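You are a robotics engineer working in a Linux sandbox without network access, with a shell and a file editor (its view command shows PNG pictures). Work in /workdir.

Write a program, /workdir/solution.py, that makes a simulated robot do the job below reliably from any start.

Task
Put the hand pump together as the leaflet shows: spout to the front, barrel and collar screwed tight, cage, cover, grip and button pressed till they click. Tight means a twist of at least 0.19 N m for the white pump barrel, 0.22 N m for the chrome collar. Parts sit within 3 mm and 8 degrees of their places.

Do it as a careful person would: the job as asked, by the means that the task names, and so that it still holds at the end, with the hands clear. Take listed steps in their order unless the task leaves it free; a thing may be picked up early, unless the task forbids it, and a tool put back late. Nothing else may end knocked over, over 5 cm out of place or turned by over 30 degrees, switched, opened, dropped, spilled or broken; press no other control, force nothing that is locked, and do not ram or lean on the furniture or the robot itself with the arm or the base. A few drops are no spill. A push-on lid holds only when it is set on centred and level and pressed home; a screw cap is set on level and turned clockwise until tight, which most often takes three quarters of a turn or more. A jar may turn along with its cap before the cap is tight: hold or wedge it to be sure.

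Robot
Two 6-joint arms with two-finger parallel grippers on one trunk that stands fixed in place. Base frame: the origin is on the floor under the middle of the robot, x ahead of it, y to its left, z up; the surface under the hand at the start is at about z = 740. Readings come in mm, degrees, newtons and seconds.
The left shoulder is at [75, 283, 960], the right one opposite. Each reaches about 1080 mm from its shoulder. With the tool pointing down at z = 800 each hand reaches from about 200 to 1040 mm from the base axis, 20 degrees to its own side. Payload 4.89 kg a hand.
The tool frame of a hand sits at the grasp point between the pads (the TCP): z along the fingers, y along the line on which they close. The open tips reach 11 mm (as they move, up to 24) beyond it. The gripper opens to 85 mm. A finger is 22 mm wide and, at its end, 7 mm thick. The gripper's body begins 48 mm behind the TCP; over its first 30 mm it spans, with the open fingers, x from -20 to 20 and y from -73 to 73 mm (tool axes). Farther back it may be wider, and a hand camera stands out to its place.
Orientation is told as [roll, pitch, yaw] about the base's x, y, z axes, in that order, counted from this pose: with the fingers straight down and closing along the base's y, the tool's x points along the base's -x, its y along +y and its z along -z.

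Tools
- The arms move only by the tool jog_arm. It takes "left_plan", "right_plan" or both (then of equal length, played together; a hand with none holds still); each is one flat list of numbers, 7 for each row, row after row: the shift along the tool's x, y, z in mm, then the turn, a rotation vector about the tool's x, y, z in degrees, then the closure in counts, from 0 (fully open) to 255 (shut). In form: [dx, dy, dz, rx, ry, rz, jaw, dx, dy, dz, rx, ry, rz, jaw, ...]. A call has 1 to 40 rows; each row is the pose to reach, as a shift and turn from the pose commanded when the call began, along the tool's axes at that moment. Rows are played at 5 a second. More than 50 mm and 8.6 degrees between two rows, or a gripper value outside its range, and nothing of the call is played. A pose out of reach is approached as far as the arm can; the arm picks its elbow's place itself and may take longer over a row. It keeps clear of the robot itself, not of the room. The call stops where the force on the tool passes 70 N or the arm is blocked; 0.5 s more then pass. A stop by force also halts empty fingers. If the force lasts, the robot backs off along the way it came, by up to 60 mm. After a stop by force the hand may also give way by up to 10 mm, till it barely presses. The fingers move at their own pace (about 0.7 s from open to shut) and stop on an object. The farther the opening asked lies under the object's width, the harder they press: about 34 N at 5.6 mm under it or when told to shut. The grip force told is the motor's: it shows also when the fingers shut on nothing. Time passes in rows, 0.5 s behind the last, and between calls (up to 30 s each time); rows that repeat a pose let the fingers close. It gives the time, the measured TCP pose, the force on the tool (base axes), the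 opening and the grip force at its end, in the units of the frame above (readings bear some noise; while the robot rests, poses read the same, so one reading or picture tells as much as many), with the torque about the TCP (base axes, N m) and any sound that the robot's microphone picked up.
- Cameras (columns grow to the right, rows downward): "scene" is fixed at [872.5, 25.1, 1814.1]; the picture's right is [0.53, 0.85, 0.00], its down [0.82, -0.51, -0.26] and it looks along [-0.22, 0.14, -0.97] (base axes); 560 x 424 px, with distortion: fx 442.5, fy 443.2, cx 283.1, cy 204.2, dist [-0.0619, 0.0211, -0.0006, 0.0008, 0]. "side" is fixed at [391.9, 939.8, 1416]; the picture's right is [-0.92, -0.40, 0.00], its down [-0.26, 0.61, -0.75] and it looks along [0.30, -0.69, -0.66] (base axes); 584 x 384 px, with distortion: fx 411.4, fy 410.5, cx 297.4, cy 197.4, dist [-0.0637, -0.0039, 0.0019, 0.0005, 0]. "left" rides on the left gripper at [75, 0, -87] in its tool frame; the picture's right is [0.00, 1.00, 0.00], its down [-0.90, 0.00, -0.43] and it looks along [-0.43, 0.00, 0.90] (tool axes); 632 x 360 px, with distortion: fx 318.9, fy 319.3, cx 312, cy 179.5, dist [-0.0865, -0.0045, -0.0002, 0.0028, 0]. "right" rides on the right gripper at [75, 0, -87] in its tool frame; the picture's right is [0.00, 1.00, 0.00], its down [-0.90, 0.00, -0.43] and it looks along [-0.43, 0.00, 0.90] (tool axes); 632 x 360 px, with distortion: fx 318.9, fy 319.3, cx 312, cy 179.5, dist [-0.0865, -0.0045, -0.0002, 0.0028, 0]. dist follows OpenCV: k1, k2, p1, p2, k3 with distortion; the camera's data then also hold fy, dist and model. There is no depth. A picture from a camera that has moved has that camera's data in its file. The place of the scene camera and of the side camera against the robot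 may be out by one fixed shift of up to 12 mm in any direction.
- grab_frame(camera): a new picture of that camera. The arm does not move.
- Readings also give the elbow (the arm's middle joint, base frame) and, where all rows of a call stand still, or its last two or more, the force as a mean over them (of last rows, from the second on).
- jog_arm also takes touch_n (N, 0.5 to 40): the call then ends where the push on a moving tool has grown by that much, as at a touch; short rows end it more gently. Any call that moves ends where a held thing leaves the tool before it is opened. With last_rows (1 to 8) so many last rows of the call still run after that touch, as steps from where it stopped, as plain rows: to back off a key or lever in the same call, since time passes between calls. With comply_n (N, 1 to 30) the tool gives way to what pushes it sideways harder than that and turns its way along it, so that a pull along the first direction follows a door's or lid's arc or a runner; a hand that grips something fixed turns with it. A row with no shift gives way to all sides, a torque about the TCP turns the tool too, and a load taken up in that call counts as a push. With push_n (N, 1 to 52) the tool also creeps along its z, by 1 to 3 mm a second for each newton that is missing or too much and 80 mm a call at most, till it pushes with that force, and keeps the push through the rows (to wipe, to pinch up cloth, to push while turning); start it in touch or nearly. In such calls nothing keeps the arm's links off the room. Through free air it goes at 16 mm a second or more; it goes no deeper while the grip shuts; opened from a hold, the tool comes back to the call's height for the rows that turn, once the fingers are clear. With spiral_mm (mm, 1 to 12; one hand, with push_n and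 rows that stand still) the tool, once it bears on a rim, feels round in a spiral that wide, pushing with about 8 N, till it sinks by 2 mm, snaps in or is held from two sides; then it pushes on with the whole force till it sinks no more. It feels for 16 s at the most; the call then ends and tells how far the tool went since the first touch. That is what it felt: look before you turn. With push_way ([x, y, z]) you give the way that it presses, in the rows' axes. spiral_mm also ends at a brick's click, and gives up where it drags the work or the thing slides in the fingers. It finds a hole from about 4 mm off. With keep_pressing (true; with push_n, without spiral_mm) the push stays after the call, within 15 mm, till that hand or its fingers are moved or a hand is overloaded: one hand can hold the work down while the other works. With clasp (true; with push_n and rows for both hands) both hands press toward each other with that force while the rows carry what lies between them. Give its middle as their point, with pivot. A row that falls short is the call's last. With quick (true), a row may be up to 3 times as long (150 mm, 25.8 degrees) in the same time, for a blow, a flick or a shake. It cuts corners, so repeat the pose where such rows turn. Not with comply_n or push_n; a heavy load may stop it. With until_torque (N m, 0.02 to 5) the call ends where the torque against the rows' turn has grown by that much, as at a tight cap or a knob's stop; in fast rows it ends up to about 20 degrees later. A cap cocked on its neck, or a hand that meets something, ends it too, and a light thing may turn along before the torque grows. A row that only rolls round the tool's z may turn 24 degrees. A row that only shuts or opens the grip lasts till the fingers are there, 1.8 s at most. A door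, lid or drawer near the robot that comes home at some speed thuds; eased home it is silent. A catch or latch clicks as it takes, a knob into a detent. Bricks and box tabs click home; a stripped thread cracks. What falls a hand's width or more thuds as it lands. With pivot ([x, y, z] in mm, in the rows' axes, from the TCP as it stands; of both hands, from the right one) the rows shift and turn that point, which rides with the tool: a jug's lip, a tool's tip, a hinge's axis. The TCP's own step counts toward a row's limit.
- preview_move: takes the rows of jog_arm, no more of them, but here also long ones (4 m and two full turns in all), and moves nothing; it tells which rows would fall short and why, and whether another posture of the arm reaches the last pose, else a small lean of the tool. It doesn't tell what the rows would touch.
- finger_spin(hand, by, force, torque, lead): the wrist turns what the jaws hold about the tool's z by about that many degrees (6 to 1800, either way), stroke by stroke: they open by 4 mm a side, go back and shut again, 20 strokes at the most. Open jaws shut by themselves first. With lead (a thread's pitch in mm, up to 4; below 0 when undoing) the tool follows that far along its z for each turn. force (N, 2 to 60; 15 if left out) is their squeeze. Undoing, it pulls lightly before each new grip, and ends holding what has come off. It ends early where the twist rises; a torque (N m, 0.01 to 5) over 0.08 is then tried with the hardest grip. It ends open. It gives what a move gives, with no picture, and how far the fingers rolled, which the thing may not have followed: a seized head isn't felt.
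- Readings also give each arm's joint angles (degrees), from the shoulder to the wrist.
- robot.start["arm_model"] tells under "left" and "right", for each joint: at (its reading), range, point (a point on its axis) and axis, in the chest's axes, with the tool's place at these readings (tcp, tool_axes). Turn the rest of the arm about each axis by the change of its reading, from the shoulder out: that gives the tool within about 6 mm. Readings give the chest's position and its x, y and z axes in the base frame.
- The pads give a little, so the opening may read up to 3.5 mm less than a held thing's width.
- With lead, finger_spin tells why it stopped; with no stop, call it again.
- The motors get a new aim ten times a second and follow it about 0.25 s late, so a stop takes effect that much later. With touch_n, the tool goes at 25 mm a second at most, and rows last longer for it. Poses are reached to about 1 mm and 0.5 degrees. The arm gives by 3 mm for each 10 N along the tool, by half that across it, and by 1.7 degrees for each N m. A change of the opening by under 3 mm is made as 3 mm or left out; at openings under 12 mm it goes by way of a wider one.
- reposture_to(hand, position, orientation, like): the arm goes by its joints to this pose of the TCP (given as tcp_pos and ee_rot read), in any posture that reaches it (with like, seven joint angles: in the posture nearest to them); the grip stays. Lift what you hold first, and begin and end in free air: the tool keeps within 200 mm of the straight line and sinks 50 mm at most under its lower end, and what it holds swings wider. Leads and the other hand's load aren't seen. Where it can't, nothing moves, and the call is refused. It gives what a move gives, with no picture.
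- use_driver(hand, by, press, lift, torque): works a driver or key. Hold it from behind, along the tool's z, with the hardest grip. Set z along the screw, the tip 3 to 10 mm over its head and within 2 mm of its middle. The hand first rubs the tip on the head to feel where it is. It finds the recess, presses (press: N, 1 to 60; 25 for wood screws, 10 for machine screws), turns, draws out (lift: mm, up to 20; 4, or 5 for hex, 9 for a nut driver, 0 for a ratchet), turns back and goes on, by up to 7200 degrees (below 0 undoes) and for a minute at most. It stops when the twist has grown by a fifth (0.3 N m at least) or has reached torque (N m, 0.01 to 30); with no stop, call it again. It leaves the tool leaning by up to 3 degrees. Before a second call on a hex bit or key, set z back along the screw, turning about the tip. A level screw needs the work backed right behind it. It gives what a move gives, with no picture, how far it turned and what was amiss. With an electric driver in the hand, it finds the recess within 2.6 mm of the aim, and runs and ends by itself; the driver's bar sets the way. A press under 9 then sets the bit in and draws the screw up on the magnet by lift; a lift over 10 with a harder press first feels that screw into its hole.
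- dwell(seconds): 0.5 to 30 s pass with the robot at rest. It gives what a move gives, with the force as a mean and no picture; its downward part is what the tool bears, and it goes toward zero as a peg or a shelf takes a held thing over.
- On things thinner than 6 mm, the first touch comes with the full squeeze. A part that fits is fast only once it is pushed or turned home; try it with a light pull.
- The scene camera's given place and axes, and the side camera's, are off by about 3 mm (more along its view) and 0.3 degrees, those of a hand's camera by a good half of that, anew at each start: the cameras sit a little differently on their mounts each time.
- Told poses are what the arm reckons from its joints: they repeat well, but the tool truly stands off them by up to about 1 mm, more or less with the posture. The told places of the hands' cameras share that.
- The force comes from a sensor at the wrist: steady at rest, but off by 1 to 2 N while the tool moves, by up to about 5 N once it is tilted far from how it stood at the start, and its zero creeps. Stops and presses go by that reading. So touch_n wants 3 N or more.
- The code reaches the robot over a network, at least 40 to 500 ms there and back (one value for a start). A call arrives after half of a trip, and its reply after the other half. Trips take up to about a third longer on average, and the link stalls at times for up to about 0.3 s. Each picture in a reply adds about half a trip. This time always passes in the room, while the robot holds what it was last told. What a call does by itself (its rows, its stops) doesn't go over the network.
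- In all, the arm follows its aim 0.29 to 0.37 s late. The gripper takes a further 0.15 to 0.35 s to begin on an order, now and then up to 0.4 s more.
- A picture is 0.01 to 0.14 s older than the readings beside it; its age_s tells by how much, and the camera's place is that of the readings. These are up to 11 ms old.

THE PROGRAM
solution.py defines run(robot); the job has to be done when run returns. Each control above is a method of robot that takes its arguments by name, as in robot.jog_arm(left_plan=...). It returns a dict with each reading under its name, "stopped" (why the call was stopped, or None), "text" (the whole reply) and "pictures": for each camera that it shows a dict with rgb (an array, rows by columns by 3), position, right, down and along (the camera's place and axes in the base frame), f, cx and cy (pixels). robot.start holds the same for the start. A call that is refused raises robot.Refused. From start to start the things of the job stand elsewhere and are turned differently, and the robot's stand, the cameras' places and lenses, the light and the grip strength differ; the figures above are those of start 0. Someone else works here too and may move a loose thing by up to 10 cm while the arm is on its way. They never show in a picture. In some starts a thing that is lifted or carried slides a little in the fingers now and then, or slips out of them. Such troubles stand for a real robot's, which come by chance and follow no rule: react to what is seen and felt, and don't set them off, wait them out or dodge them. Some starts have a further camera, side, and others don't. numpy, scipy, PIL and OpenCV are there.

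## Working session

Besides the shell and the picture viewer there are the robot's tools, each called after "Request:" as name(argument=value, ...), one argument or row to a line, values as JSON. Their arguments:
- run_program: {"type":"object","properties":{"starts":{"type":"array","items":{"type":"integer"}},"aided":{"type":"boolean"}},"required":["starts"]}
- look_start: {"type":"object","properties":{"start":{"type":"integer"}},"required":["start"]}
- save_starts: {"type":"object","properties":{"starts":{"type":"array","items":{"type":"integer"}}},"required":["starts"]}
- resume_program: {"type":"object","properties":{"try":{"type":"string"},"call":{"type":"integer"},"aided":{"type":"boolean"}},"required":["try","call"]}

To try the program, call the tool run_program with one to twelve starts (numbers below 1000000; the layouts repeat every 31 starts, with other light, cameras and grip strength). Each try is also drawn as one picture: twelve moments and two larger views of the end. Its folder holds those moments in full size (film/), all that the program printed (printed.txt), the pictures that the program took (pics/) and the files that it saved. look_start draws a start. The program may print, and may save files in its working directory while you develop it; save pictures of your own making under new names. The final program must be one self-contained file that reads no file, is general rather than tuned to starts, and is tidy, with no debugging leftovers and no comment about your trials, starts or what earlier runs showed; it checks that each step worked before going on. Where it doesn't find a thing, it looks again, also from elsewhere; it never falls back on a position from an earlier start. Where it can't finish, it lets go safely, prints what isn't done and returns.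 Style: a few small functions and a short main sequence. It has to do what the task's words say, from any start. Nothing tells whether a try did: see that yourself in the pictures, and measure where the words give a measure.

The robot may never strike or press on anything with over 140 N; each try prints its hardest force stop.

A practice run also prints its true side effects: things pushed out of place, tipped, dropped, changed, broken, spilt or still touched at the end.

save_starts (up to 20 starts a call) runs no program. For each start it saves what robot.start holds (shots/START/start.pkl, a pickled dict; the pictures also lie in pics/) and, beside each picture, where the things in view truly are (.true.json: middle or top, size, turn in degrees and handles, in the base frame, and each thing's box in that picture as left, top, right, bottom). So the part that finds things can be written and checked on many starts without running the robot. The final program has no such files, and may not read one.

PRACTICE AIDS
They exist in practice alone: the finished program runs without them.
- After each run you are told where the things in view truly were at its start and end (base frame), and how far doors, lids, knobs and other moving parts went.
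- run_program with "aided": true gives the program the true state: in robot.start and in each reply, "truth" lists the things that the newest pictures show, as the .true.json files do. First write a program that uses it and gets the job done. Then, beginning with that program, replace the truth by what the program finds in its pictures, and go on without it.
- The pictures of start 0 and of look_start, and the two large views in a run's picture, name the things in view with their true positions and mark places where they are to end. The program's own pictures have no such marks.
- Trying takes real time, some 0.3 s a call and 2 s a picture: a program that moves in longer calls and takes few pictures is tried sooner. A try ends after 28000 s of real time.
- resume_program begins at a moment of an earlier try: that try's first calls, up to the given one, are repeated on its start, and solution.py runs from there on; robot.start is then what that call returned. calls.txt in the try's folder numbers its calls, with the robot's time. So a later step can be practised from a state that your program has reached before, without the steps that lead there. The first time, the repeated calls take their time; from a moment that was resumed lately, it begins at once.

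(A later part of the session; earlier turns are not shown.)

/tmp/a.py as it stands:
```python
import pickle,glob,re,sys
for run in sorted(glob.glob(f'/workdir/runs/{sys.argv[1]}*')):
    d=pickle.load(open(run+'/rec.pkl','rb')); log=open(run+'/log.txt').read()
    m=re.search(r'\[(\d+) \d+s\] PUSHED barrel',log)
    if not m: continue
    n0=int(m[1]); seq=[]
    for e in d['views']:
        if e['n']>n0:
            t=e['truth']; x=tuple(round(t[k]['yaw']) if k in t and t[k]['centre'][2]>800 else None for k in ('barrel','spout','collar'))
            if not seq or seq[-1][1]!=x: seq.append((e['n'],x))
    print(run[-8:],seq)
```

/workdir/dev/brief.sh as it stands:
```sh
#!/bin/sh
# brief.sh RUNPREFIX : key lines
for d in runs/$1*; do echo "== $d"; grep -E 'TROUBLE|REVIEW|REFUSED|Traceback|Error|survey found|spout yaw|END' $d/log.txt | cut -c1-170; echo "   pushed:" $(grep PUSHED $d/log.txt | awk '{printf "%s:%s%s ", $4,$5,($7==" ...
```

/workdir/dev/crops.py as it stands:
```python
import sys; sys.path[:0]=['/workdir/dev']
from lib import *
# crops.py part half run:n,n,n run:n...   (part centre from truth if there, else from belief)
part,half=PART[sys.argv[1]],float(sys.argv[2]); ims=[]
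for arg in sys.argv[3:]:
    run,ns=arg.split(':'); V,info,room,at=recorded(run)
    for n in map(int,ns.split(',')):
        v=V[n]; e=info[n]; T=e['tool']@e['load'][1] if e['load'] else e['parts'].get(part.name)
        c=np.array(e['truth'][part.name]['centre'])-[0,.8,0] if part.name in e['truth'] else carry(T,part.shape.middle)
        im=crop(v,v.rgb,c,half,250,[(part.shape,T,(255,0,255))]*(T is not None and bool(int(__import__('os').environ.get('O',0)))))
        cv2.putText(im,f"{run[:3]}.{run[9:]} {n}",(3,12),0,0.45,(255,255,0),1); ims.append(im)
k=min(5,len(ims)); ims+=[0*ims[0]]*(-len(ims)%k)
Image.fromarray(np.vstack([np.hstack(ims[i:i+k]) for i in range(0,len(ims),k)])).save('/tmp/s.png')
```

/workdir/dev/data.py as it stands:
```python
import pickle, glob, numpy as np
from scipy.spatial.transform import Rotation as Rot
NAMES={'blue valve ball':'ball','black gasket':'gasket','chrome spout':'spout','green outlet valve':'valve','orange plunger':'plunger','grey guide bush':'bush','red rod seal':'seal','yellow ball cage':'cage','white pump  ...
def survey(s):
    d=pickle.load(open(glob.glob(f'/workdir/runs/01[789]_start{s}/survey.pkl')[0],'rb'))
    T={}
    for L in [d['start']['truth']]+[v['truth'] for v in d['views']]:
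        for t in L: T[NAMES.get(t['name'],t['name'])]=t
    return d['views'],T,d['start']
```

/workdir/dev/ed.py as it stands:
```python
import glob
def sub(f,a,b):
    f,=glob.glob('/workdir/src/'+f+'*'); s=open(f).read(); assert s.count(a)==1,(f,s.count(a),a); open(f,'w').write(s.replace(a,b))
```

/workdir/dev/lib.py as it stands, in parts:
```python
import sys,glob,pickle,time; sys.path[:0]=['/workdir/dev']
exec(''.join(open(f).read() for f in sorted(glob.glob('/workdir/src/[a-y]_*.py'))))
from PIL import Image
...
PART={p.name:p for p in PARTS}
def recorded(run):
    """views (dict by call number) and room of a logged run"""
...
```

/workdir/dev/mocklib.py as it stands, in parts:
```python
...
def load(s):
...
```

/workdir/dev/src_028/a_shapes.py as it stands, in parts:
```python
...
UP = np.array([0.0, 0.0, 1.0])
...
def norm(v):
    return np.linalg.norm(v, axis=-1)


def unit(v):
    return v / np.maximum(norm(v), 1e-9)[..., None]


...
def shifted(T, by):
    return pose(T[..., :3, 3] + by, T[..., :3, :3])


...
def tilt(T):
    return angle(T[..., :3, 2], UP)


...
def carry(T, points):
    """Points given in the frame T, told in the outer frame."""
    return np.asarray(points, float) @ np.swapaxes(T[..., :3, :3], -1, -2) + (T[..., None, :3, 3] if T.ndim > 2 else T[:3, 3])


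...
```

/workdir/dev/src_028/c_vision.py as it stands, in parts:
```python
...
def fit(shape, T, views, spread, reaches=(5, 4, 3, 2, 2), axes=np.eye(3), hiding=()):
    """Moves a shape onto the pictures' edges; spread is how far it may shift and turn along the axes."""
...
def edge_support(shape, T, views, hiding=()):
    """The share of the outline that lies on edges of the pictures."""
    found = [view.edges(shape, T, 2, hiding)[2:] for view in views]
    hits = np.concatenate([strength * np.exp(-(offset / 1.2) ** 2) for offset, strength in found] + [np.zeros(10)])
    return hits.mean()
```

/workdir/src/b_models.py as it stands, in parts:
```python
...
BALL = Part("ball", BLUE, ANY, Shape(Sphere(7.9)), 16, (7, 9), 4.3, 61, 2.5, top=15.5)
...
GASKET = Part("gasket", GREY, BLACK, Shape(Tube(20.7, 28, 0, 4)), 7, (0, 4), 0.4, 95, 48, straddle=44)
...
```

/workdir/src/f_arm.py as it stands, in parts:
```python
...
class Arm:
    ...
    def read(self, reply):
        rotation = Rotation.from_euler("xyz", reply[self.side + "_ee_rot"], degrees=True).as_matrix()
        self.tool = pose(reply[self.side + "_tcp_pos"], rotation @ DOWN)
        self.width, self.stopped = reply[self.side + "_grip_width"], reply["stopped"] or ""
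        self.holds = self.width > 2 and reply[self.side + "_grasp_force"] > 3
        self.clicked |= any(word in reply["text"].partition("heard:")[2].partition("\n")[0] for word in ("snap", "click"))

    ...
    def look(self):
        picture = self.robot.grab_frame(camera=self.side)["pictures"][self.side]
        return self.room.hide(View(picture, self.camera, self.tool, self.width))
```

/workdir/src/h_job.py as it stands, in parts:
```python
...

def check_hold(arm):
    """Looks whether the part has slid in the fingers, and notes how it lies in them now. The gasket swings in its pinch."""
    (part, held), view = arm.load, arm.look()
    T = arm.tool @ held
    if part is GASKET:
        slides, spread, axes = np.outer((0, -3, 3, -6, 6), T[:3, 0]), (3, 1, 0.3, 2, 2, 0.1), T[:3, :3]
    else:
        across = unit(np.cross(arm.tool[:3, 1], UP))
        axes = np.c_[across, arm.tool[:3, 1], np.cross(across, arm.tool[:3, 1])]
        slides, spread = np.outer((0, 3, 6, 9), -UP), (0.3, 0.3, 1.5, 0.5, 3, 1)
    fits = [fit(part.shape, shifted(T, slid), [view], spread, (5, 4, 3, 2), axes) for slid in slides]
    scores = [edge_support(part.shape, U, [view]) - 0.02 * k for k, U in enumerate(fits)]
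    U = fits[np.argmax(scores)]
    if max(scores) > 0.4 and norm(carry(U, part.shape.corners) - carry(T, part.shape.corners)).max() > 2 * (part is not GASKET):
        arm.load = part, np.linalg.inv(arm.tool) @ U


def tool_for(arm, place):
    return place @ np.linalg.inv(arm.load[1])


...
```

```bash
cd /workdir; sh dev/brief.sh 029; ls runs/029_start15 runs/029_start11; tail -5 runs/029_start15/log.txt | cut -c1-200; cat runs/029_start15/printed.txt | tail -5
```

```text
== runs/029_start10
[22 38s] survey found 13
[262 833s] !! TROUBLE the plunger slipped out of the fingers ['seat', 'travel', 'play']
[297 916s] survey found 12
[319 1005s] survey found 12
[341 1060s] survey found 12
[363 1113s] survey found 12
[385 1167s] survey found 12
[385 1167s] !! TROUBLE the plunger is nowhere to be seen ['locate']
[387 1180s] END cpu 247
   pushed: ball:-0.2 cage:0.3c barrel:0.2 gasket:0.2 spout:-0.1
== runs/029_start11
[22 30s] survey found 13
[320 880s] !! TROUBLE the bush slipped out of the fingers ['seat', 'travel', 'play']
   pushed: ball:0.1 cage:0.5c barrel:0.3 gasket:0.3 spout:-0.1 plunger:0.2
== runs/029_start12
[22 32s] survey found 13
[288 859s] !! TROUBLE the fingers met something on their way to the seal ['pick']
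[304 943s] !! TROUBLE the fingers met something on their way to the seal ['pick']
[318 987s] !! TROUBLE the fingers met something on their way to the seal ['pick']
[332 1026s] !! TROUBLE the fingers met something on their way to the seal ['pick']
[383 1161s] spout yaw 0.1 seat [738.5 129.8 838.7] -88.0
[413 1334s] spout yaw -3.3 seat [739.6 132.5 838.9] -92.0
[449 1426s] !! TROUBLE the cover slipped out of the fingers ['seat', 'travel', 'play']
[579 1749s] END cpu 258
   pushed: ball:-0.0 cage:0.3c barrel:0.3 gasket:0.2 spout:0.3 plunger:-0.0 bush:-0.0 seal:0.3 collar:0.1 valve:-0.1 cover:-0.0c grip:0.1c button:0.1c
== runs/029_start13
[22 30s] survey found 13
[83 192s] !! TROUBLE the fingers did not get the cage ['pick']
[328 885s] spout yaw -0.5 seat [738.6 179.7 838.7] -89.0
[357 1118s] spout yaw -3.1 seat [739.5 181.3 838.7] -92.0
[510 1502s] END cpu 233
   pushed: ball:0.2 cage:0.5c barrel:0.4 gasket:0.2 spout:0.1 plunger:0.1 bush:0.1 seal:0.0 collar:0.3 valve:-0.3 cover:-0.0c grip:0.3c button:-0.0c
== runs/029_start14
[22 28s] survey found 13
[174 475s] !! TROUBLE the gasket is not on its seat ['install']
[230 595s] survey found 13
[264 680s] survey found 12
[286 729s] survey found 13
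[320 801s] survey found 12
[320 801s] !! TROUBLE the gasket is nowhere to be seen ['locate']
[322 853s] END cpu 227
   pushed: ball:0.9 cage:1.0c barrel:1.1 gasket:45.9 gasket:inf
== runs/029_start15
[22 28s] survey found 13
   pushed: ball:0.5 cage:0.9c
== runs/029_start16
[22 33s] survey found 13
   pushed: ball:-0.0 cage:0.3c barrel:0.5
== runs/029_start17
[22 30s] survey found 13
[304 846s] spout yaw 0.3 seat [687.8 178.1 838.5] -89.0
[333 1057s] spout yaw -0.7 seat [688.6 178.4 838.8] -90.0
[345 1092s] !! TROUBLE the fingers met something on their way to the valve ['pick']
[492 1451s] END cpu 218
   pushed: ball:-0.2 cage:0.5c barrel:0.1 gasket:-0.2 spout:-0.2 plunger:-0.2 bush:-0.1 seal:0.0 collar:0.1 valve:-0.4 cover:-0.1c grip:-0.0c button:-0.4c
== runs/029_start18
[22 30s] survey found 13
[218 644s] !! TROUBLE the plunger slipped out of the fingers ['set_down', 'travel', 'play']
   pushed: ball:-0.1 cage:0.3c barrel:0.1 gasket:0.0 spout:0.2 plunger:-0.1
== runs/029_start19
[22 34s] survey found 13
[152 466s] !! TROUBLE the fingers did not get the gasket ['pick']
[194 563s] !! TROUBLE the gasket is not on its seat ['install']
[202 578s] !! TROUBLE there is no way to take the gasket ['move']
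[210 597s] !! TROUBLE there is no way to take the gasket ['move']
[218 622s] !! TROUBLE there is no way to take the gasket ['move']
[226 641s] !! TROUBLE there is no way to take the gasket ['move']
[228 652s] END cpu 137
   pushed: ball:0.2 cage:0.3c barrel:0.4 gasket:44.5 gasket:43.4 gasket:43.9 gasket:43.4 gasket:43.5
== runs/029_start8
[22 26s] survey found 13
[267 678s] !! TROUBLE the seal slipped out of the fingers ['seat', 'travel', 'play']
[308 771s] spout yaw 0.1 seat [688.3 229.5 838.8] -89.0
[314 786s] REVIEW moved valve at [969.   41.8 745.3] tilt 95.3 err [ 3.  -1.2 -3.7] true tilt 180
[337 1022s] spout yaw -2.1 seat [689.  230.9 838.8] -91.0
[484 1378s] END cpu 218
   pushed: ball:-0.0 cage:0.4c barrel:0.1 gasket:0.1 spout:0.0 plunger:-0.1 bush:0.1 seal:-0.1 collar:-0.1 valve:-0.2 cover:-0.2c grip:-0.3c button:-0.2c
== runs/029_start9
[22 30s] survey found 13
[325 927s] spout yaw -0.2 seat [738.4 179.3 838.7] -89.0
[354 1093s] spout yaw -6.0 seat [739.5 184.  838.9] -95.0
[486 1413s] END cpu 224
   pushed: ball:-0.0 cage:-0.0c barrel:0.3 gasket:0.2 spout:0.3 plunger:-0.1 bush:0.2 seal:0.0 collar:0.1 valve:-0.1 cover:0.1c grip:0.1c button:-0.0c
runs/029_start11:
log.txt
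pics
printed.txt
rec.pkl
solution.py

runs/029_start15:
calls.txt
film
film.png
log.txt
pics
printed.txt
rec.pkl
solution.py
[144 316s]      . jog l 21  [708.9 259.7 835.8] [ 0.   0.1 42.5] F [-0.7  0.2 -0.4] w 85.1 0.2 
[145 320s]      . jog l 12  [709.6 260.1 835.8] [  0.   0. 120.] F [ 0.4 -0.2  0.2] w 85.1 0.1 
[146 320s]   examine 0.86 barrel at [710.4 260.4 766.8] tilt 99.0 err [ 0.4 -0.6 -0.2] true tilt 99
[146 320s]   examine 0.86 barrel at [710.3 260.4 766.8] tilt 99.0 err [ 0.3 -0.6 -0.2] true tilt 99
[146 320s] located barrel at [710.4 260.4 766.8] tilt 99.0 err [ 0.4 -0.6 -0.2] true tilt 99
```

```bash
cd /workdir; for s in 8 10 11 12 18; do echo start $s; grep -B6 'slipped' runs/029_start$s/log.txt | cut -c1-170 | sed 's/      \. jog//'; grep -A60 'slipped' runs/029_start$s/log.txt | grep -E 'located|heard' | head -2 | cut -c1-200; done; python3 /tmp/a.py 029
```

```text
start 8
[263 669s] l 2  [731.9 523.6 788.7] [-0.1  0.  23.8] F [-1.4  0.1  0.5] w 36.3 0.0 
[264 671s] l 6 {'touch_n': 4} [732.  523.7 763. ] [ 0.  -0.1 23.8] F [-1.3  0.4  1.1] w 36.3 0.1 
[265 673s] l 1  [731.9 523.8 764.4] [ 0.   0.  23.8] F [-2.4  0.8  5.6] w 19.6 8.7 
[266 675s] l 4  [731.7 523.6 797.6] [ 0.  -0.1 23.8] F [-0.5  0.4  1.1] w 19.6 8.4 
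[266 675s] seat seal
[267 678s] l 25  [737.4 385.  906.7] [ 0.3 -0.2 12.8] F [-1.6  1.2  0.8] w 17.0 0.1 stopped in row 14 (left hand): the held thing left the tool; the commanded 
[267 678s] !! TROUBLE the seal slipped out of the fingers ['seat', 'travel', 'play']
[286 724s] located seal at [735.7 421.5 742.5] tilt 0.0 err [-0.3  0.5  0.5] true tilt 0
[314 786s] located collar at [773.9  70.3 765. ] tilt 0.0 err [-0.1  0.3 -0. ] true tilt 0
start 10
[258 822s] l 2  [713.6 233.8 861.3] [-0.1  0.1 -9.8] F [-1.   0.   1.6] w 23.2 0.1 
[259 825s] l 6 {'touch_n': 4} [713.8 233.7 836.7] [-0.1  0.1 -9.8] F [0.1 0.6 1.5] w 23.2 0.0 
[260 828s] l 1  [713.7 233.7 836.8] [-0.1  0.1 -9.8] F [0.  0.6 1.6] w 12.0 33.6 
[261 830s] l 4  [713.4 233.9 871.1] [-0.1  0.1 -9.8] F [ 0.1 -0.4  0.4] w 12.0 33.2 
[261 830s] seat plunger
[262 833s] l 18  [726.6 169.9 985.2] [ 0.2  0.2 -6.1] F [-0.5  0.   1. ] w 4.5 0.2 stopped in row 11 (left hand): the held thing left the tool; the commanded p
[262 833s] !! TROUBLE the plunger slipped out of the fingers ['seat', 'travel', 'play']
[263 836s]      . jog l 6  [727.  169.5 859.2] [  0.1   0.1 -30.1] F [-0.2  0.1  1.8] w 84.8 0.0  heard: thud, thud
start 11
[316 871s] l 2  [733.1 536.7 796.2] [-0.1 -0.1 14.9] F [0.2 0.8 1. ] w 48.0 0.2 
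[317 874s] l 6 {'touch_n': 4} [733.1 536.5 771.7] [-0.1 -0.1 14.9] F [0.6 1.  0.7] w 48.0 0.1 
[318 876s] l 1  [733.1 536.5 771.8] [-0.1 -0.1 14.9] F [0.7 0.6 0.9] w 36.8 39.2 
[319 878s] l 4  [733.1 536.3 807.1] [-0.1 -0.1 14.9] F [ 0.8  0.7 -0.2] w 36.8 39.4 
[319 878s] seat bush
[320 880s] l 30  [749.  433.8 871.3] [ 0.2  0.  10.7] F [0.3 1.5 0.4] w 26.5 0.0 stopped in row 10 (left hand): the held thing left the tool; the commanded pos
[320 880s] !! TROUBLE the bush slipped out of the fingers ['seat', 'travel', 'play']
start 12
[445 1417s] l 2  [ 731.1 -174.4  805.7] [ -0.2   0.  -38.9] F [0.4 1.  0.4] w 35.3 0.0 
[446 1419s] l 6 {'touch_n': 4} [ 731.1 -174.2  781.1] [ -0.2   0.1 -38.9] F [ 0.6  0.7 -0.2] w 35.3 0.2 
[447 1422s] l 1  [ 731.1 -174.2  781.3] [ -0.2   0.  -38.9] F [ 0.5  0.7 -0.4] w 23.6 37.3 
[448 1423s] l 4  [ 730.3 -174.4  815.4] [ -0.2   0.1 -38.9] F [ 0.3  1.  -1.3] w 23.6 37.3 
[448 1423s] seat cover
[449 1426s] l 23  [ 732.4 -123.1  855.5] [ -0.2   0.  -33. ] F [0.3 0.1 0.4] w 16.0 0.1 stopped in row 7 (left hand): the held thing left the tool; the command
[449 1426s] !! TROUBLE the cover slipped out of the fingers ['seat', 'travel', 'play']
[468 1471s] located cover at [ 687.9 -188.1  759.9] tilt 90.0 err [ 0.9  0.9 -0.1] true tilt 90
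[490 1538s] located cover at [668.5 -70.5 759.5] tilt 0.0 err [0.5 0.5 0.5] true tilt 0
start 18
[214 634s] l 2  [ 827.8 -233.3  836.8] [  0.1 -37.6 -44.9] F [-0.6  1.9  1.7] w 23.1 0.0 
[215 637s] l 6 {'touch_n': 4} [ 839.3 -243.6  817.4] [  0.1 -37.6 -44.9] F [-0.7  1.5  2.3] w 23.1 0.0 
[216 638s] l 1  [ 839.3 -243.6  817.5] [  0.1 -37.6 -44.9] F [-1.   2.   2.7] w 12.0 24.4 
[217 640s] l 4  [ 839.4 -243.8  852.5] [  0.1 -37.6 -44.9] F [-0.8  0.4  1.7] w 12.0 24.5 
[217 640s] set_down left [740. 420. 740.] tilt 0
[218 644s] l 40  [ 826.7 -169.1  976.7] [  1. -37. -42.] F [-0.3  0.1  1.5] w 4.0 0.0 stopped in row 13 (left hand): the held thing left the tool; the commande
[218 644s] !! TROUBLE the plunger slipped out of the fingers ['set_down', 'travel', 'play']
[225 660s] located plunger at [ 795.  -152.9  758.1] tilt 94.7 err [-0.   2.1  0.1] true tilt 95
[247 737s] located plunger at [631.6  10.1 789. ] tilt 0.0 err [-0.4  0.1 -0. ] true tilt 0
_start10 [(183, (178, None, None)), (220, (178, -89, None)), (230, (178, -90, None))]
_start11 [(198, (58, None, None)), (255, (58, -89, None))]
_start12 [(145, (-84, None, None)), (201, (-84, -89, None)), (336, (-84, -88, None)), (397, (-84, -88, -71)), (408, (-86, -92, -89)), (437, (-85, -92, -88))]
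_start13 [(150, (-73, None, None)), (194, (-72, None, None)), (207, (-72, -89, None)), (342, (-72, -89, -64)), (353, (-73, -92, -73))]
_start14 [(146, (-65, None, None))]
_start16 []
_start17 [(142, (-18, None, None)), (178, (-18, -89, None)), (318, (-18, -89, -71)), (329, (-18, -90, -86)), (349, (-17, -88, -84))]
_start18 [(141, (-74, None, None)), (197, (-74, -90, None)), (207, (-74, -89, None))]
_start19 [(142, (-75, None, None))]
9_start8 [(142, (-7, None, None)), (179, (-7, -88, None)), (189, (-7, -89, None)), (322, (-7, -89, -78)), (333, (-7, -91, -92))]
9_start9 [(146, (-116, None, None)), (203, (-116, -89, None)), (339, (-116, -89, -74)), (350, (-119, -95, -91))]
```

```bash
cd /workdir; awk '/INSTALL gasket/{f=1} f{print}' runs/029_start14/log.txt | grep -E -v 'w 8[45]\.' | cut -c1-190 | sed 's/      \. jog//; s/stopped in row.*asked;/TOUCH/' | sed -n '4,40p'; echo;  awk '/INSTALL gasket/{f=1} f{print}' runs/029_start19/log.txt | grep -E -v 'w 8[45]\.|examine' | cut -c1-190 | sed 's/      \. jog//; s/stopped in row.*asked;/TOUCH/' | sed -n '2,58p'
```

```text
[151 434s] located gasket at [868.  -74.4 750. ] tilt 0.0 err [-0.  -0.4 -0. ] true tilt 0
[151 434s] pick left gasket lean 20 tool tilt 20 [ 4.4 24.  27. ]
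[152 440s] l 18  [857.6 -45.5 821.9] [ -0.1 -19.9 -17.9] F [-0.1 -0.2 -1. ] w 17.5 0.1 
[154 442s] l 2  [865.3 -47.6 798.4] [ -0.2 -19.9 -17.9] F [-0.1  0.5 -0.8] w 17.5 0.1 
[155 444s] l 6 {'touch_n': 4} [873.4 -50.6 775.4] [ -0.1 -19.9 -17.9] F [-0.1 -0.1 -0.2] w 17.5 0.0 stopped in row 6 (left hand): the force on the tool changed by as much as was a
[156 446s] l 1  [873.2 -50.5 776.3] [ -0.3 -19.9 -17.8] F [0.  0.  1.7] w 6.8 59.5 
[157 447s] l 4  [872.8 -50.2 809.9] [ -0.1 -19.8 -17.9] F [ 0.   0.2 -1.9] w 6.5 58.8 
[157 447s] seat gasket
[158 453s] l 26  [840.9 301.4 937.5] [  6.6 -19.8  -1.9] F [ 0.3 -0.5 -0.8] w 6.5 58.5 
[159 453s]   hold gasket at [843.5 280.1 908.6] tilt 6.3 err [ 6.5 -0.9  1.6] true tilt 12 changed [0. 0. 0. 0. 0. 0.]
[160 454s] l 3  [842.  301.3 920.7] [  6.5 -19.8  -1.9] F [ 0.1 -0.5 -0.3] w 6.5 58.0 
[161 456s] l 6 {'touch_n': 5} [842.1 301.4 915. ] [  6.4 -20.   -1.7] F [ 0.3 -0.2 -1.1] w 6.5 58.1 stopped in row 5 (left hand): the force on the tool changed by as much as was a
[162 458s] l 4 {'touch_n': 15} [841.9 301.4 924.4] [  6.4 -20.1  -2.2] F [ 0.  -0.1 -1.3] w 6.5 58.4 
[163 459s] l 2  [842.8 301.4 921.4] [  6.4 -20.1  -2.2] F [ 0.2 -0.3 -0.8] w 6.5 58.7 
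[164 461s] l 6 {'touch_n': 5} [842.5 301.3 912.9] [  6.2 -20.2  -2.2] F [-0.1 -0.1 -0.3] w 6.5 59.1 stopped in row 6 (left hand): the force on the tool changed by as much as was a
[164 461s] seated gasket [ 1.1  0.1 47.2]
[165 462s] l 1  [842.7 301.3 913.2] [  6.2 -19.8  -1.8] F [ 0.4 -0.3 -0.1] w 14.8 0.1 
[166 463s] l 3  [829.1 297.4 950.4] [  6.2 -19.8  -1.9] F [ 0.4  0.  -1.2] w 14.8 0.0 
[167 465s] l 5  [843.9 280.1 921.2] [-0.2  0.1 -0.2] F [-0.5  0.3  0.6] w 44.1 0.0 
[168 466s] l 2  [844.1 280.1 909.4] [-0.2  0.  -0.2] F [ 0.2 -0.3  2.1] w 44.1 0.5 
[169 468s] l 17 {'touch_n': 7} [844.8 279.5 907. ] [-0.1  0.  -0.2] F [0.1 0.  1.9] w 44.1 0.1 TOUCH
[170 469s] l 16 {'touch_n': 7} [844.3 279.6 906.9] [-0.1 -0.2 -0.2] F [1.  0.1 1.4] w 44.1 0.2 TOUCH
[171 471s] l 8 {'push_n': 15} [844.  279.7 906.5] [ 0.  -0.4 -0.2] F [-2.5  0.3 14.8] w 44.5 2.5 
[172 472s] l 2  [844.  279.7 906.6] [ 0.  -0.3  0.2] F [1.6 0.1 8. ] w 44.1 0.3 
[173 474s] l 16 {'touch_n': 7} [844.2 279.5 906.8] [0.  0.  0.2] F [ 0.5 -0.1  2.8] w 44.1 0.2 TOUCH
[174 475s] l 2  [844.3 279.6 920.1] [0.  0.  0.3] F [ 0.   0.3 -0.3] w 44.1 0.0 
[174 475s] PUSHED gasket 45.9 clicked False
[174 475s] !! TROUBLE the gasket is not on its seat ['install']
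[174 475s] recover left
[175 476s] l 1  [844.2 280.4 920.1] [0.  0.  0.3] F [-0.2  0.2  0. ] w 52.1 0.1 
[176 478s] l 3  [843.6 280.6 960.2] [0.  0.  0.3] F [-0.2  0.3 -0.2] w 52.1 0.0 
[176 478s] recover right
[176 478s] ==== INSTALL gasket last jog_arm
[177 479s] l 3  [844.  279.7 920.7] [ 0.   0.  -0.2] F [-0.2 -0.2  0.6] w 44.1 0.0 
[178 480s] l 2  [843.8 279.8 909.1] [ 0.1  0.  -0.2] F [-0.5 -0.1  2.3] w 44.1 0.6 
[179 482s] l 17 {'touch_n': 7} [844.  280.3 907.6] [ 0.1  0.  -0.2] F [-0.2  0.6  1.6] w 44.5 1.6 stopped in row 4 (left hand): the force on the tool changed by as much as was ask
[180 483s] l 16 {'touch_n': 7} [844.4 280.  905.7] [ 0.4 -0.2 -0.2] F [0.2 0.6 0.1] w 44.1 0.1 TOUCH

[147 453s] located gasket at [692.6 640.3 742. ] tilt 0.0 err [ 0.6  0.3 -0. ] true tilt 0
[147 453s] pick left gasket lean 20 tool tilt 20 [-8.2 23.  27. ]
[148 460s] l 18  [664.3 653.  814. ] [ -0.1 -19.9  28. ] F [-0.8 -0.3 -0.2] w 18.1 0.0 
[150 462s] l 2  [671.7 656.5 789.5] [ -0.1 -19.9  28. ] F [-1.2 -0.3  0.6] w 18.1 0.1 
[151 464s] l 6 {'touch_n': 4} [679.  660.4 766.5] [ -0.1 -19.9  28. ] F [-1.  -0.5  0.6] w 18.1 0.1 stopped in row 6 (left hand): the force on the tool changed by as much as was a
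[152 466s] l 1  [679.1 660.4 766.5] [ -0.1 -19.9  27.9] F [-1.  -0.5  0.5] w 0.0 31.2 
[152 466s] !! TROUBLE the fingers did not get the gasket ['pick']
[152 466s] recover left
[153 468s] l 1  [679.  660.3 766.6] [ -0.1 -19.9  27.9] F [-1.2 -0.5  0.8] w 8.0 0.1 
[154 469s] l 3  [667.3 654.2 804.3] [ -0.1 -19.9  27.9] F [-1.2  0.3  0.1] w 8.0 0.0 
[154 469s] recover right
[154 469s] ==== INSTALL gasket last jog_arm
[173 512s] located gasket at [744.1 619.8 742. ] tilt 0.0 err [ 0.1 -0.2 -0. ] true tilt 0
[173 512s] pick left gasket lean 20 tool tilt 20 [-22.   10.5  27. ]
[174 520s] l 22  [717.3 618.8 813.7] [  7.2 -16.2  30.2] F [-1.1  0.5  0.5] w 18.4 0.0 
[175 522s] l 5  [713.6 618.7 814.4] [ -0.1 -19.9  53.8] F [-1.1  0.2  0.3] w 18.4 0.0 
[177 525s] l 2  [718.2 625.9 790.1] [ -0.1 -19.9  53.8] F [-1.3  0.4  0.6] w 18.4 0.1 
[178 528s] l 6 {'touch_n': 4} [722.6 632.4 766.5] [  0.  -19.8  53.8] F [-1.   0.4  0.9] w 18.4 0.1 stopped in row 6 (left hand): the force on the tool changed by as much as was a
[179 529s] l 1  [722.5 632.4 766.9] [ -0.1 -19.8  54.3] F [-1.5  0.   1.3] w 7.2 40.7 
[180 531s] l 4  [722.8 632.5 801.2] [  0.  -19.8  54.3] F [-1.5 -0.1  0. ] w 7.2 40.8 
[180 531s] seat gasket
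[181 538s] l 29  [791.8 250.7 935.3] [  6.4 -19.7  -2.2] F [-1.   0.5 -0.5] w 7.2 40.8 
[182 538s]   hold gasket at [793.7 229.2 907.8] tilt 6.1 err [ 2.7  0.2 -0.2] true tilt 7 changed [0. 0. 0. 0. 0. 0.]
[183 541s] l 3  [791.7 251.5 919.2] [  6.4 -19.7  -2.1] F [-0.5  0.1 -0.2] w 7.2 40.2 
[184 543s] l 6 {'touch_n': 5} [792.7 251.6 909.8] [  6.2 -19.9  -2.1] F [-0.6  0.3 -0.8] w 7.2 40.6 stopped in row 6 (left hand): the force on the tool changed by as much as was a
[184 543s] seated gasket [ 0.6  0.2 45.4]
[185 545s] l 1  [792.7 251.7 910.1] [  6.2 -19.9  -2.1] F [-0.8  0.4 -0.3] w 14.8 0.1 
[186 547s] l 3  [778.6 247.5 948. ] [  6.2 -20.   -2.1] F [-0.5  0.  -0.2] w 14.8 0.0 
[187 550s] l 5  [793.8 229.8 921. ] [ 0.3 -0.2  0. ] F [-0.5  0.   0.3] w 44.1 0.0 
[188 551s] l 2  [793.9 229.7 909.2] [0.2 0.2 0. ] F [-0.2 -0.1  0.9] w 44.1 0.1 
[189 553s] l 17 {'touch_n': 7} [794.5 229.4 905.3] [0.2 0.  0. ] F [-0.5  0.1  1.5] w 44.1 0.2 TOUCH
[190 555s] l 16 {'touch_n': 7} [794.6 229.4 905.2] [0.2 0.  0. ] F [-0.1  0.4  1.2] w 44.1 0.9 TOUCH
[191 558s] l 8 {'push_n': 15} [794.5 229.5 904.6] [ 0.3 -0.5  0. ] F [-3.9  0.8 15.2] w 44.8 3.1 
[192 560s] l 2  [794.3 229.5 905.1] [ 0.1 -0.2 -0.5] F [0.7 0.3 4.6] w 44.1 0.9 
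[193 561s] l 16 {'touch_n': 7} [794.7 229.8 905.4] [-0.1  0.  -0.5] F [0.2 0.5 1.7] w 44.1 0.3 TOUCH
[194 563s] l 2  [793.4 230.8 919.5] [-0.1  0.1 -0.5] F [-0.1  0.2 -0.2] w 44.1 0.1 
[194 563s] PUSHED gasket 44.5 clicked False
[194 563s] !! TROUBLE the gasket is not on its seat ['install']
[194 563s] recover left
[194 563s] recover right
[194 563s] ==== INSTALL gasket last jog_arm
[195 565s] l 3  [793.5 230.8 919.7] [-0.1  0.1 -0.5] F [-0.4  0.6 -0.1] w 44.1 0.1 
[196 566s] l 2  [793.9 230.6 908.4] [-0.1  0.1  0. ] F [-0.5  0.5  0.3] w 44.1 0.1 
[197 568s] l 17 {'touch_n': 7} [793.9 230.6 905. ] [-0.1  0.1  0. ] F [-1.   0.9  1.5] w 44.1 0.5 stopped in row 5 (left hand): the force on the tool changed by as much as was ask
[198 570s] l 16 {'touch_n': 7} [794.  230.6 905. ] [-0.1  0.   0. ] F [-1.1  1.2  1.6] w 44.1 0.3 stopped in row 4 (left hand): the force on the tool changed by as much as was ask
[199 573s] l 8 {'push_n': 15} [794.8 230.6 903.8] [-0.2 -0.4  0. ] F [-3.9  1.6 13.7] w 44.8 4.1 
[200 575s] l 2  [794.7 230.7 904.1] [-0.2 -0.2  0. ] F [0.4 1.5 4.9] w 44.5 3.0 
[201 576s] l 15 {'touch_n': 7} [794.9 230.8 904.3] [-0.3  0.   0. ] F [0.1 0.8 1.7] w 44.5 1.5 TOUCH
[202 578s] l 2  [792.9 229.3 919.9] [0.2 0.1 0. ] F [0.1 0.2 0.2] w 44.1 0.0 
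[202 578s] PUSHED gasket 43.4 clicked False
[202 578s] !! TROUBLE there is no way to take the gasket ['move']
[202 578s] recover left
[202 578s] recover right
[202 578s] ==== INSTALL gasket last jog_arm
[203 583s] l 3  [794.  229.5 921.1] [0.2 0.1 0. ] F [-0.2 -0.2  0.3] w 44.1 0.1 
[204 585s] l 2  [794.3 229.5 909. ] [ 0.2  0.1 -0.5] F [-1.   0.1  0.5] w 44.1 0.1 
[205 587s] l 17 {'touch_n': 7} [793.9 229.6 904.9] [ 0.2  0.1 -0.5] F [-1.3  0.3  2.2] w 44.1 0.1 stopped in row 5 (left hand): the force on the tool changed by as much as was ask
```

```bash
cd /workdir; grep -h 'hold gasket' runs/02[89]*/log.txt | cut -c1-150; O=1 python3 dev/crops.py gasket 50 029_start14:159 029_start19:182 029_start19:198 2>/dev/null || O=1 python3 dev/crops.py gasket 50 029_start14:159 029_start19:182,204 2>/dev/null ||  O=1 python3 dev/crops.py gasket 50 029_start14:159 029_start19:182 028_start0:174,155
```

```text
[155 477s]   hold gasket at [737.5 380.2 777.2] tilt 3.4 err [ 0.5 -1.8 -3.8] true tilt 11 changed [-0.3 -0.4 -0.4  3.  -1.   1.1]
[174 519s]   hold gasket at [741.  229.7 909.3] tilt 6.9 err [ 0.  -1.3 -0.7] true tilt 7 changed [ 3.2  0.3 -0.8 -0.7  1.2  0.3]
[162 452s]   hold gasket at [791.7 180.3 908.9] tilt 6.2 err [ 0.7  0.3 -1.1] true tilt 7 changed [ 2.9  0.  -0.6 -0.3  1.1  0.1]
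[159 458s]   hold gasket at [639.7   7.1 776. ] tilt 1.8 err [ 0.7  0.1 -1. ] true tilt 2 changed [ 2.6  0.1 -0.9  1.   1.7 -0.4]
[179 505s]   hold gasket at [794.   80.5 908.4] tilt 6.2 err [ 0.   0.5 -0.6] true tilt 6 changed [-0.2  0.2  0.4 -0.3 -0.3  0.1]
[136 392s]   hold gasket at [841.4 180.  908.3] tilt 6.6 err [-0.6  0.  -0.7] true tilt 7 changed [ 2.3 -0.  -0.5 -0.4  1.   0.1]
[155 437s]   hold gasket at [741.   80.4 907.6] tilt 6.2 err [ 0.  -0.6 -0.4] true tilt 6 changed [ 3.1  0.6 -0.7 -0.1  0.1  0.1]
[196 632s]   hold gasket at [737.6  80.5 908. ] tilt 6.8 err [0.6 0.5 0. ] true tilt 7 changed [ 5.5  0.3 -1.6 -0.6  0.9  0.2]
[212 583s]   hold gasket at [638.3  56.3 777.3] tilt 2.6 err [ 2.3  0.3 -1.7] true tilt 4 changed [-2.1 -0.9  0.4  2.3  0.5 -0.8]
[232 648s]   hold gasket at [790.7 130.1 908.6] tilt 6.1 err [ 0.7  0.1 -0.4] true tilt 6 changed [ 3.3  0.3 -0.9  0.   1.6 -0. ]
[158 472s]   hold gasket at [662.3 204.3 777.1] tilt 0.3 err [ 1.3 -0.7 -2.9] true tilt 11 changed [0. 0. 0. 0. 0. 0.]
[178 515s]   hold gasket at [790.2 131.1 908.4] tilt 5.9 err [ 1.2  0.1 -0.6] true tilt 7 changed [ 3.9  0.2 -1.3  0.4  1.9 -0.2]
[164 466s]   hold gasket at [676.3 -11.  784.6] tilt 0.6 err [ 0.3  0.  -0.4] true tilt 0 changed [-0.3  0.3  0.3 -0.1 -0.5  0. ]
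[184 515s]   hold gasket at [790.4 179.4 908.7] tilt 7.0 err [ 1.4 -0.6 -0.3] true tilt 7 changed [ 3.3  0.1 -0.9 -0.5  1.6  0.2]
[159 453s]   hold gasket at [843.5 280.1 908.6] tilt 6.3 err [ 6.5 -0.9  1.6] true tilt 12 changed [0. 0. 0. 0. 0. 0.]
[63 147s]   hold gasket at [761.4 522.6 776.8] tilt 0.7 err [ 0.4 -0.4 -0.2] true tilt 0 changed [ 0.2  0.2  0.3  0.2 -0.6  0.1]
[155 442s]   hold gasket at [746.4 179.1 908.7] tilt 5.5 err [-0.6 -0.9 -0.3] true tilt 6 changed [-3.1  0.3 -1.   0.6 -1.   0.2]
[154 463s]   hold gasket at [734.8 315.2 777.6] tilt 3.4 err [ 1.8 -0.8 -2.4] true tilt 3 changed [-2.6 -0.6  0.6  3.1  0.9 -1.1]
[173 504s]   hold gasket at [794.6  80.5 908.6] tilt 6.0 err [-0.4  0.5 -0.4] true tilt 6 changed [-0.7  0.5  0.5 -0.1 -0.3  0. ]
[63 168s]   hold gasket at [695.4 641.8 777.2] tilt 2.2 err [ 0.4 -0.2  0.2] true tilt 2 changed [-3.9  0.1 -1.2 -1.1 -1.8 -0.4]
[182 538s]   hold gasket at [793.7 229.2 907.8] tilt 6.1 err [ 2.7  0.2 -0.2] true tilt 7 changed [0. 0. 0. 0. 0. 0.]
[155 424s]   hold gasket at [740.1 230.6 908.3] tilt 7.5 err [ 0.1 -0.4 -0.7] true tilt 6 changed [ 3.9  0.1 -1.1 -1.3  0.3  0.5]
[160 465s]   hold gasket at [701.6 -26.8 785.5] tilt 0.8 err [ 1.6  0.2 -0.5] true tilt 0 changed [ 0.5  0.1  0.2 -0.8 -0.5  0.3]
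[180 514s]   hold gasket at [794.1 180.  908.4] tilt 5.4 err [ 0.1 -0.  -0.6] true tilt 5 changed [-0.2 -0.   0.3  0.5 -0.3 -0.2]
```

View /tmp/s.png

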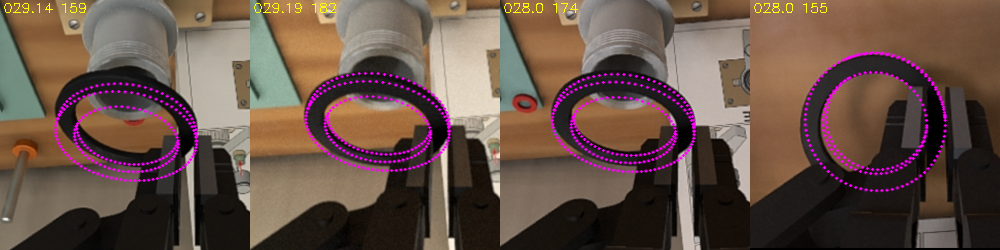

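```bash
cd /workdir; cat > dev/ev_hold.py <<'EOF'
import sys,os; sys.path[:0]=['/workdir/dev']
from lib import *
want=os.environ.get('P','gasket').split(',')
class A: pass
for run in sorted(glob.glob('/workdir/runs/%s*'%os.environ.get('RUNS','02[89]'))):
    run=run.split('/')[-1]; V,info,room,at=recorded(run)
    for n,e in info.items():
        if e['by']!='check_hold' or (e['load'][0] not in want and want!=['all']): continue
        part=PART[e['load'][0]]; v=V[n]; a=A(); a.load=(part,e['load'][1]); a.tool=e['tool']; a.look=lambda: v
        check_hold(a); U=a.tool@a.load[1]; T=a.tool@e['load'][1]; t=e['truth'].get(part.name)
        if t is None: continue
        err=carry(U,part.shape.middle)-t['centre']; err0=carry(T,part.shape.middle)-t['centre']
        if want==['all'] and max(norm(err),norm(err0))<2 and (part is BALL or abs(tilt(U)-t['tilt'])<2.5): continue
        print(run[:3],run[9:],n,part.name,'lean %3.0f'%(np.degrees(np.arcsin(e['load'][1][0,2]))),'before',err0.round(1),'after',err.round(1),'tilt %.0f/%d'%(tilt(U),t['tilt']),'sup %.2f>%.2f'%(edge_support(part.shape,T,[v]),edge_support(part.shape,U,[v])))
EOF
sed -i 's/src\/\[a-y\]_/src\/[a-y]_/' dev/lib.py
cat > /tmp/e.py <<'EOF'
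import sys; sys.path[:0]=['/workdir/dev']
from ed import sub
s=open('/workdir/src/h_job.py').read()
a=s[s.index('def check_hold'):s.index('def tool_for')]
sub('h_',a,'''def check_hold(arm):
    """Looks whether the part has slid in the fingers, and notes how it lies in them now. The gasket swings in its pinch."""
    (part, held), view = arm.load, arm.look()
    T = arm.tool @ held
    if part is GASKET:
        slides, spread, axes = np.outer(np.arange(-7.5, 8, 2.5), T[:3, 0]), (2, 0.7, 0.3, 1.5, 4, 0.1), T[:3, :3]
    else:
        across = unit(np.cross(arm.tool[:3, 1], UP))
        axes = np.c_[across, arm.tool[:3, 1], np.cross(across, arm.tool[:3, 1])]
        slides, spread = np.outer((0, 3, 6, 9), -UP), (0.3, 0.3, 1.5, 0.5, 3, 1)
    fits = [fit(part.shape, shifted(T, slid), [view], spread, (5, 4, 3, 2), axes) for slid in slides]
    scores = [edge_support(part.shape, U, [view]) - 0.006 * norm(slid) * (part is not GASKET) for slid, U in zip(slides, fits)]
    U = fits[np.argmax(scores)]
    if max(scores) > 0.3 and norm(carry(U, part.shape.corners) - carry(T, part.shape.corners)).max() > 2 * (part is not GASKET):
        arm.load = part, np.linalg.inv(arm.tool) @ U


''')
EOF
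python3 /tmp/e.py; python3 dev/ev_hold.py; P=all python3 dev/ev_hold.py | grep -v gasket
```

```text
028 0 155 gasket lean  20 before [ 0.1 -1.6 -4. ] after [ 0.5 -1.8 -3.8] tilt 3/11 sup 0.49>0.65
028 0 174 gasket lean -20 before [ 3.3 -1.6 -0.5] after [ 0.1 -1.3 -0.8] tilt 7/7 sup 0.22>0.52
028 1 162 gasket lean -20 before [ 3.6  0.3 -0.7] after [ 0.9  0.3 -1. ] tilt 6/7 sup 0.26>0.50
028 2 159 gasket lean -20 before [ 3.2  1.  -0.9] after [ 0.8  0.1 -1. ] tilt 2/2 sup 0.21>0.58
028 2 179 gasket lean -20 before [-0.3  0.2 -0.2] after [ 0.6  0.2 -0.5] tilt 6/6 sup 0.42>0.53
028 3 136 gasket lean -20 before [ 1.7  0.  -0.4] after [-0.6 -0.  -0.7] tilt 7/7 sup 0.29>0.57
028 7 155 gasket lean -20 before [ 3.1 -1.2 -0. ] after [-0.8 -0.4 -0.2] tilt 7/6 sup 0.22>0.42
029 10 196 gasket lean -20 before [6.2 0.2 0.4] after [ 0.9  0.4 -0.1] tilt 7/7 sup 0.20>0.46
029 11 212 gasket lean -20 before [ 0.1  0.  -2. ] after [ 2.2  0.3 -1.6] tilt 2/4 sup 0.30>0.49
029 11 232 gasket lean -20 before [ 4.  -0.2 -0.1] after [ 0.1  0.2 -0.4] tilt 6/6 sup 0.23>0.58
029 12 158 gasket lean -20 before [ 1.3 -0.7 -2.9] after [ 1.1 -0.6 -2.9] tilt 5/11 sup 0.20>0.34
029 12 178 gasket lean -20 before [ 5.3 -0.1 -0.5] after [ 0.9  0.2 -0.8] tilt 6/7 sup 0.24>0.56
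029 13 164 gasket lean -20 before [ 0.  -0.4 -0.3] after [ 1.2  0.2 -0.4] tilt 1/0 sup 0.41>0.52
029 13 184 gasket lean -20 before [ 4.7 -0.7 -0. ] after [ 0.7 -0.3 -0.3] tilt 7/7 sup 0.22>0.50
029 14 159 gasket lean -20 before [ 6.5 -0.9  1.6] after [ 0.6 -0.8  1.6] tilt 7/12 sup 0.17>0.35
029 15 63 gasket lean  20 before [ 0.8 -0.7 -0.1] after [ 0.5 -0.5 -0.2] tilt 1/0 sup 0.68>0.78
029 17 155 gasket lean  20 before [-3.8 -1.2 -0.2] after [-0.6 -1.  -0.3] tilt 6/6 sup 0.27>0.78
029 18 154 gasket lean -20 before [-0.8  0.1 -2.7] after [ 2.1 -0.9 -2.4] tilt 3/3 sup 0.25>0.51
029 18 173 gasket lean -20 before [-1.2 -0.  -0.2] after [-0.4  0.4 -0.4] tilt 6/6 sup 0.38>0.48
029 19 63 gasket lean  20 before [-3.4 -1.5  0.4] after [ 0.5 -0.3  0.2] tilt 4/2 sup 0.19>0.69
029 19 182 gasket lean -20 before [ 2.7  0.2 -0.2] after [ 0.2  0.2 -0.5] tilt 7/7 sup 0.27>0.52
029 8 155 gasket lean -20 before [ 4.2 -0.5 -0.4] after [-0.5 -0.2 -0.7] tilt 6/6 sup 0.22>0.54
029 9 160 gasket lean -20 before [ 1.9  0.3 -0.2] after [ 1.6  0.2 -0.5] tilt 1/0 sup 0.36>0.47
029 9 180 gasket lean -20 before [-0.2 -0.  -0.3] after [ 0.1  0.  -0.6] tilt 5/5 sup 0.49>0.51
028 1 336 seal lean  -0 before [-1.  -0.4 -2.7] after [-1.  -0.4 -2.7] tilt 0/10 sup 0.31>0.31
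028 7 209 plunger lean -38 before [ 1.   0.1 -0.4] after [ 1.1  0.2 -1.1] tilt 4/0 sup 0.44>0.61
029 10 82 valve lean  -0 before [-0.1  0.5  2.4] after [-0.1  0.5  2.4] tilt 0/0 sup 0.37>0.37
029 11 255 spout lean  -0 before [ 0.6 -0.1  2.8] after [ 0.8 -0.1  2.2] tilt 1/4 sup 0.33>0.42
029 12 349 seal lean -37 before [ 2.5  1.3 -0.4] after [ 2.5  1.3 -0.4] tilt 0/1 sup 0.35>0.35
029 12 369 seal lean  -0 before [-0.5  0.4 -3.7] after [-0.5  0.4 -3.7] tilt 0/6 sup 0.28>0.28
029 18 62 ball lean -15 before [-0.6  0.6 -2. ] after [-0.6  0.6 -2. ] tilt 0/0 sup 0.11>0.11
029 18 255 plunger lean  -0 before [-0.8  0.5  1.8] after [-0.8  0.5  1.8] tilt 0/0 sup 0.64>0.64
029 9 63 plunger lean  82 before [-2.  -0.5 -0.6] after [-2.  -0.5 -0.6] tilt 95/95 sup 0.41>0.41
029 9 226 plunger lean  52 before [-0.7  0.3  1.7] after [-0.5  0.2 -2.1] tilt 1/1 sup 0.33>0.62
029 9 392 cover lean -45 before [0.2 0.7 2.9] after [0.1 0.7 2. ] tilt 4/1 sup 0.36>0.48
```

```bash
cd /workdir; grep -v '   \. ' runs/029_start14/log.txt | sed -n '/PUSHED gasket inf/,$p' | cut -c1-150; python3 - <<'EOF'
import pickle
d=pickle.load(open('/workdir/runs/029_start14/rec.pkl','rb')); print([(e['n'],e['by']) for e in d['views'] if 185<e['n']<260])
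EOF
```

```text
[182 488s] PUSHED gasket inf clicked False
[189 506s]   examine -0.61 gasket at [841.7 276.  765.2] tilt 15.5 err [ 29.7 -72.    9.2] true tilt 149
[202 543s]   examine 0.17 gasket at [811.6 349.4 758.5] tilt 16.2 err [-0.4  1.4  2.5] true tilt 149
[230 595s] survey found 13
[236 627s]   examine 0.19 gasket at [811.2 348.9 758.8] tilt 16.9 err [-0.8  0.9  2.8] true tilt 149
[264 680s] survey found 12
[286 729s] survey found 13
[292 752s]   examine 0.19 gasket at [811.3 349.  758.3] tilt 17.2 err [-0.7  1.   2.3] true tilt 149
[320 801s] survey found 12
[320 801s] !! TROUBLE the gasket is nowhere to be seen ['locate']
[322 853s] END cpu 227
[(186, 'look_at'), (189, 'look_at'), (191, 'look_at'), (193, 'look_at'), (195, 'look_at'), (197, 'look_at'), (199, 'look_at'), (202, 'look_at'), (204, 'look_at'), (206, 'look_at'), (208, 'look_at'), (211, 'survey'), (213, 'survey'), (215, 'survey'), (217, 'survey'), (220, 'survey'), (222, 'survey'), (224, 'survey'), (226, 'survey'), (228, 'survey'), (230, 'survey'), (232, 'look_at'), (234, 'look_at'), (236, 'look_at'), (238, 'look_at'), (240, 'look_at'), (242, 'look_at'), (245, 'survey'), (247, 'survey'), (249, 'survey'), (251, 'survey'), (254, 'survey'), (256, 'survey'), (258, 'survey')]
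```

```bash
cd /workdir; python3 dev/crops.py gasket 60 029_start14:199,202,204,232,234
```

```text
(no output)
```

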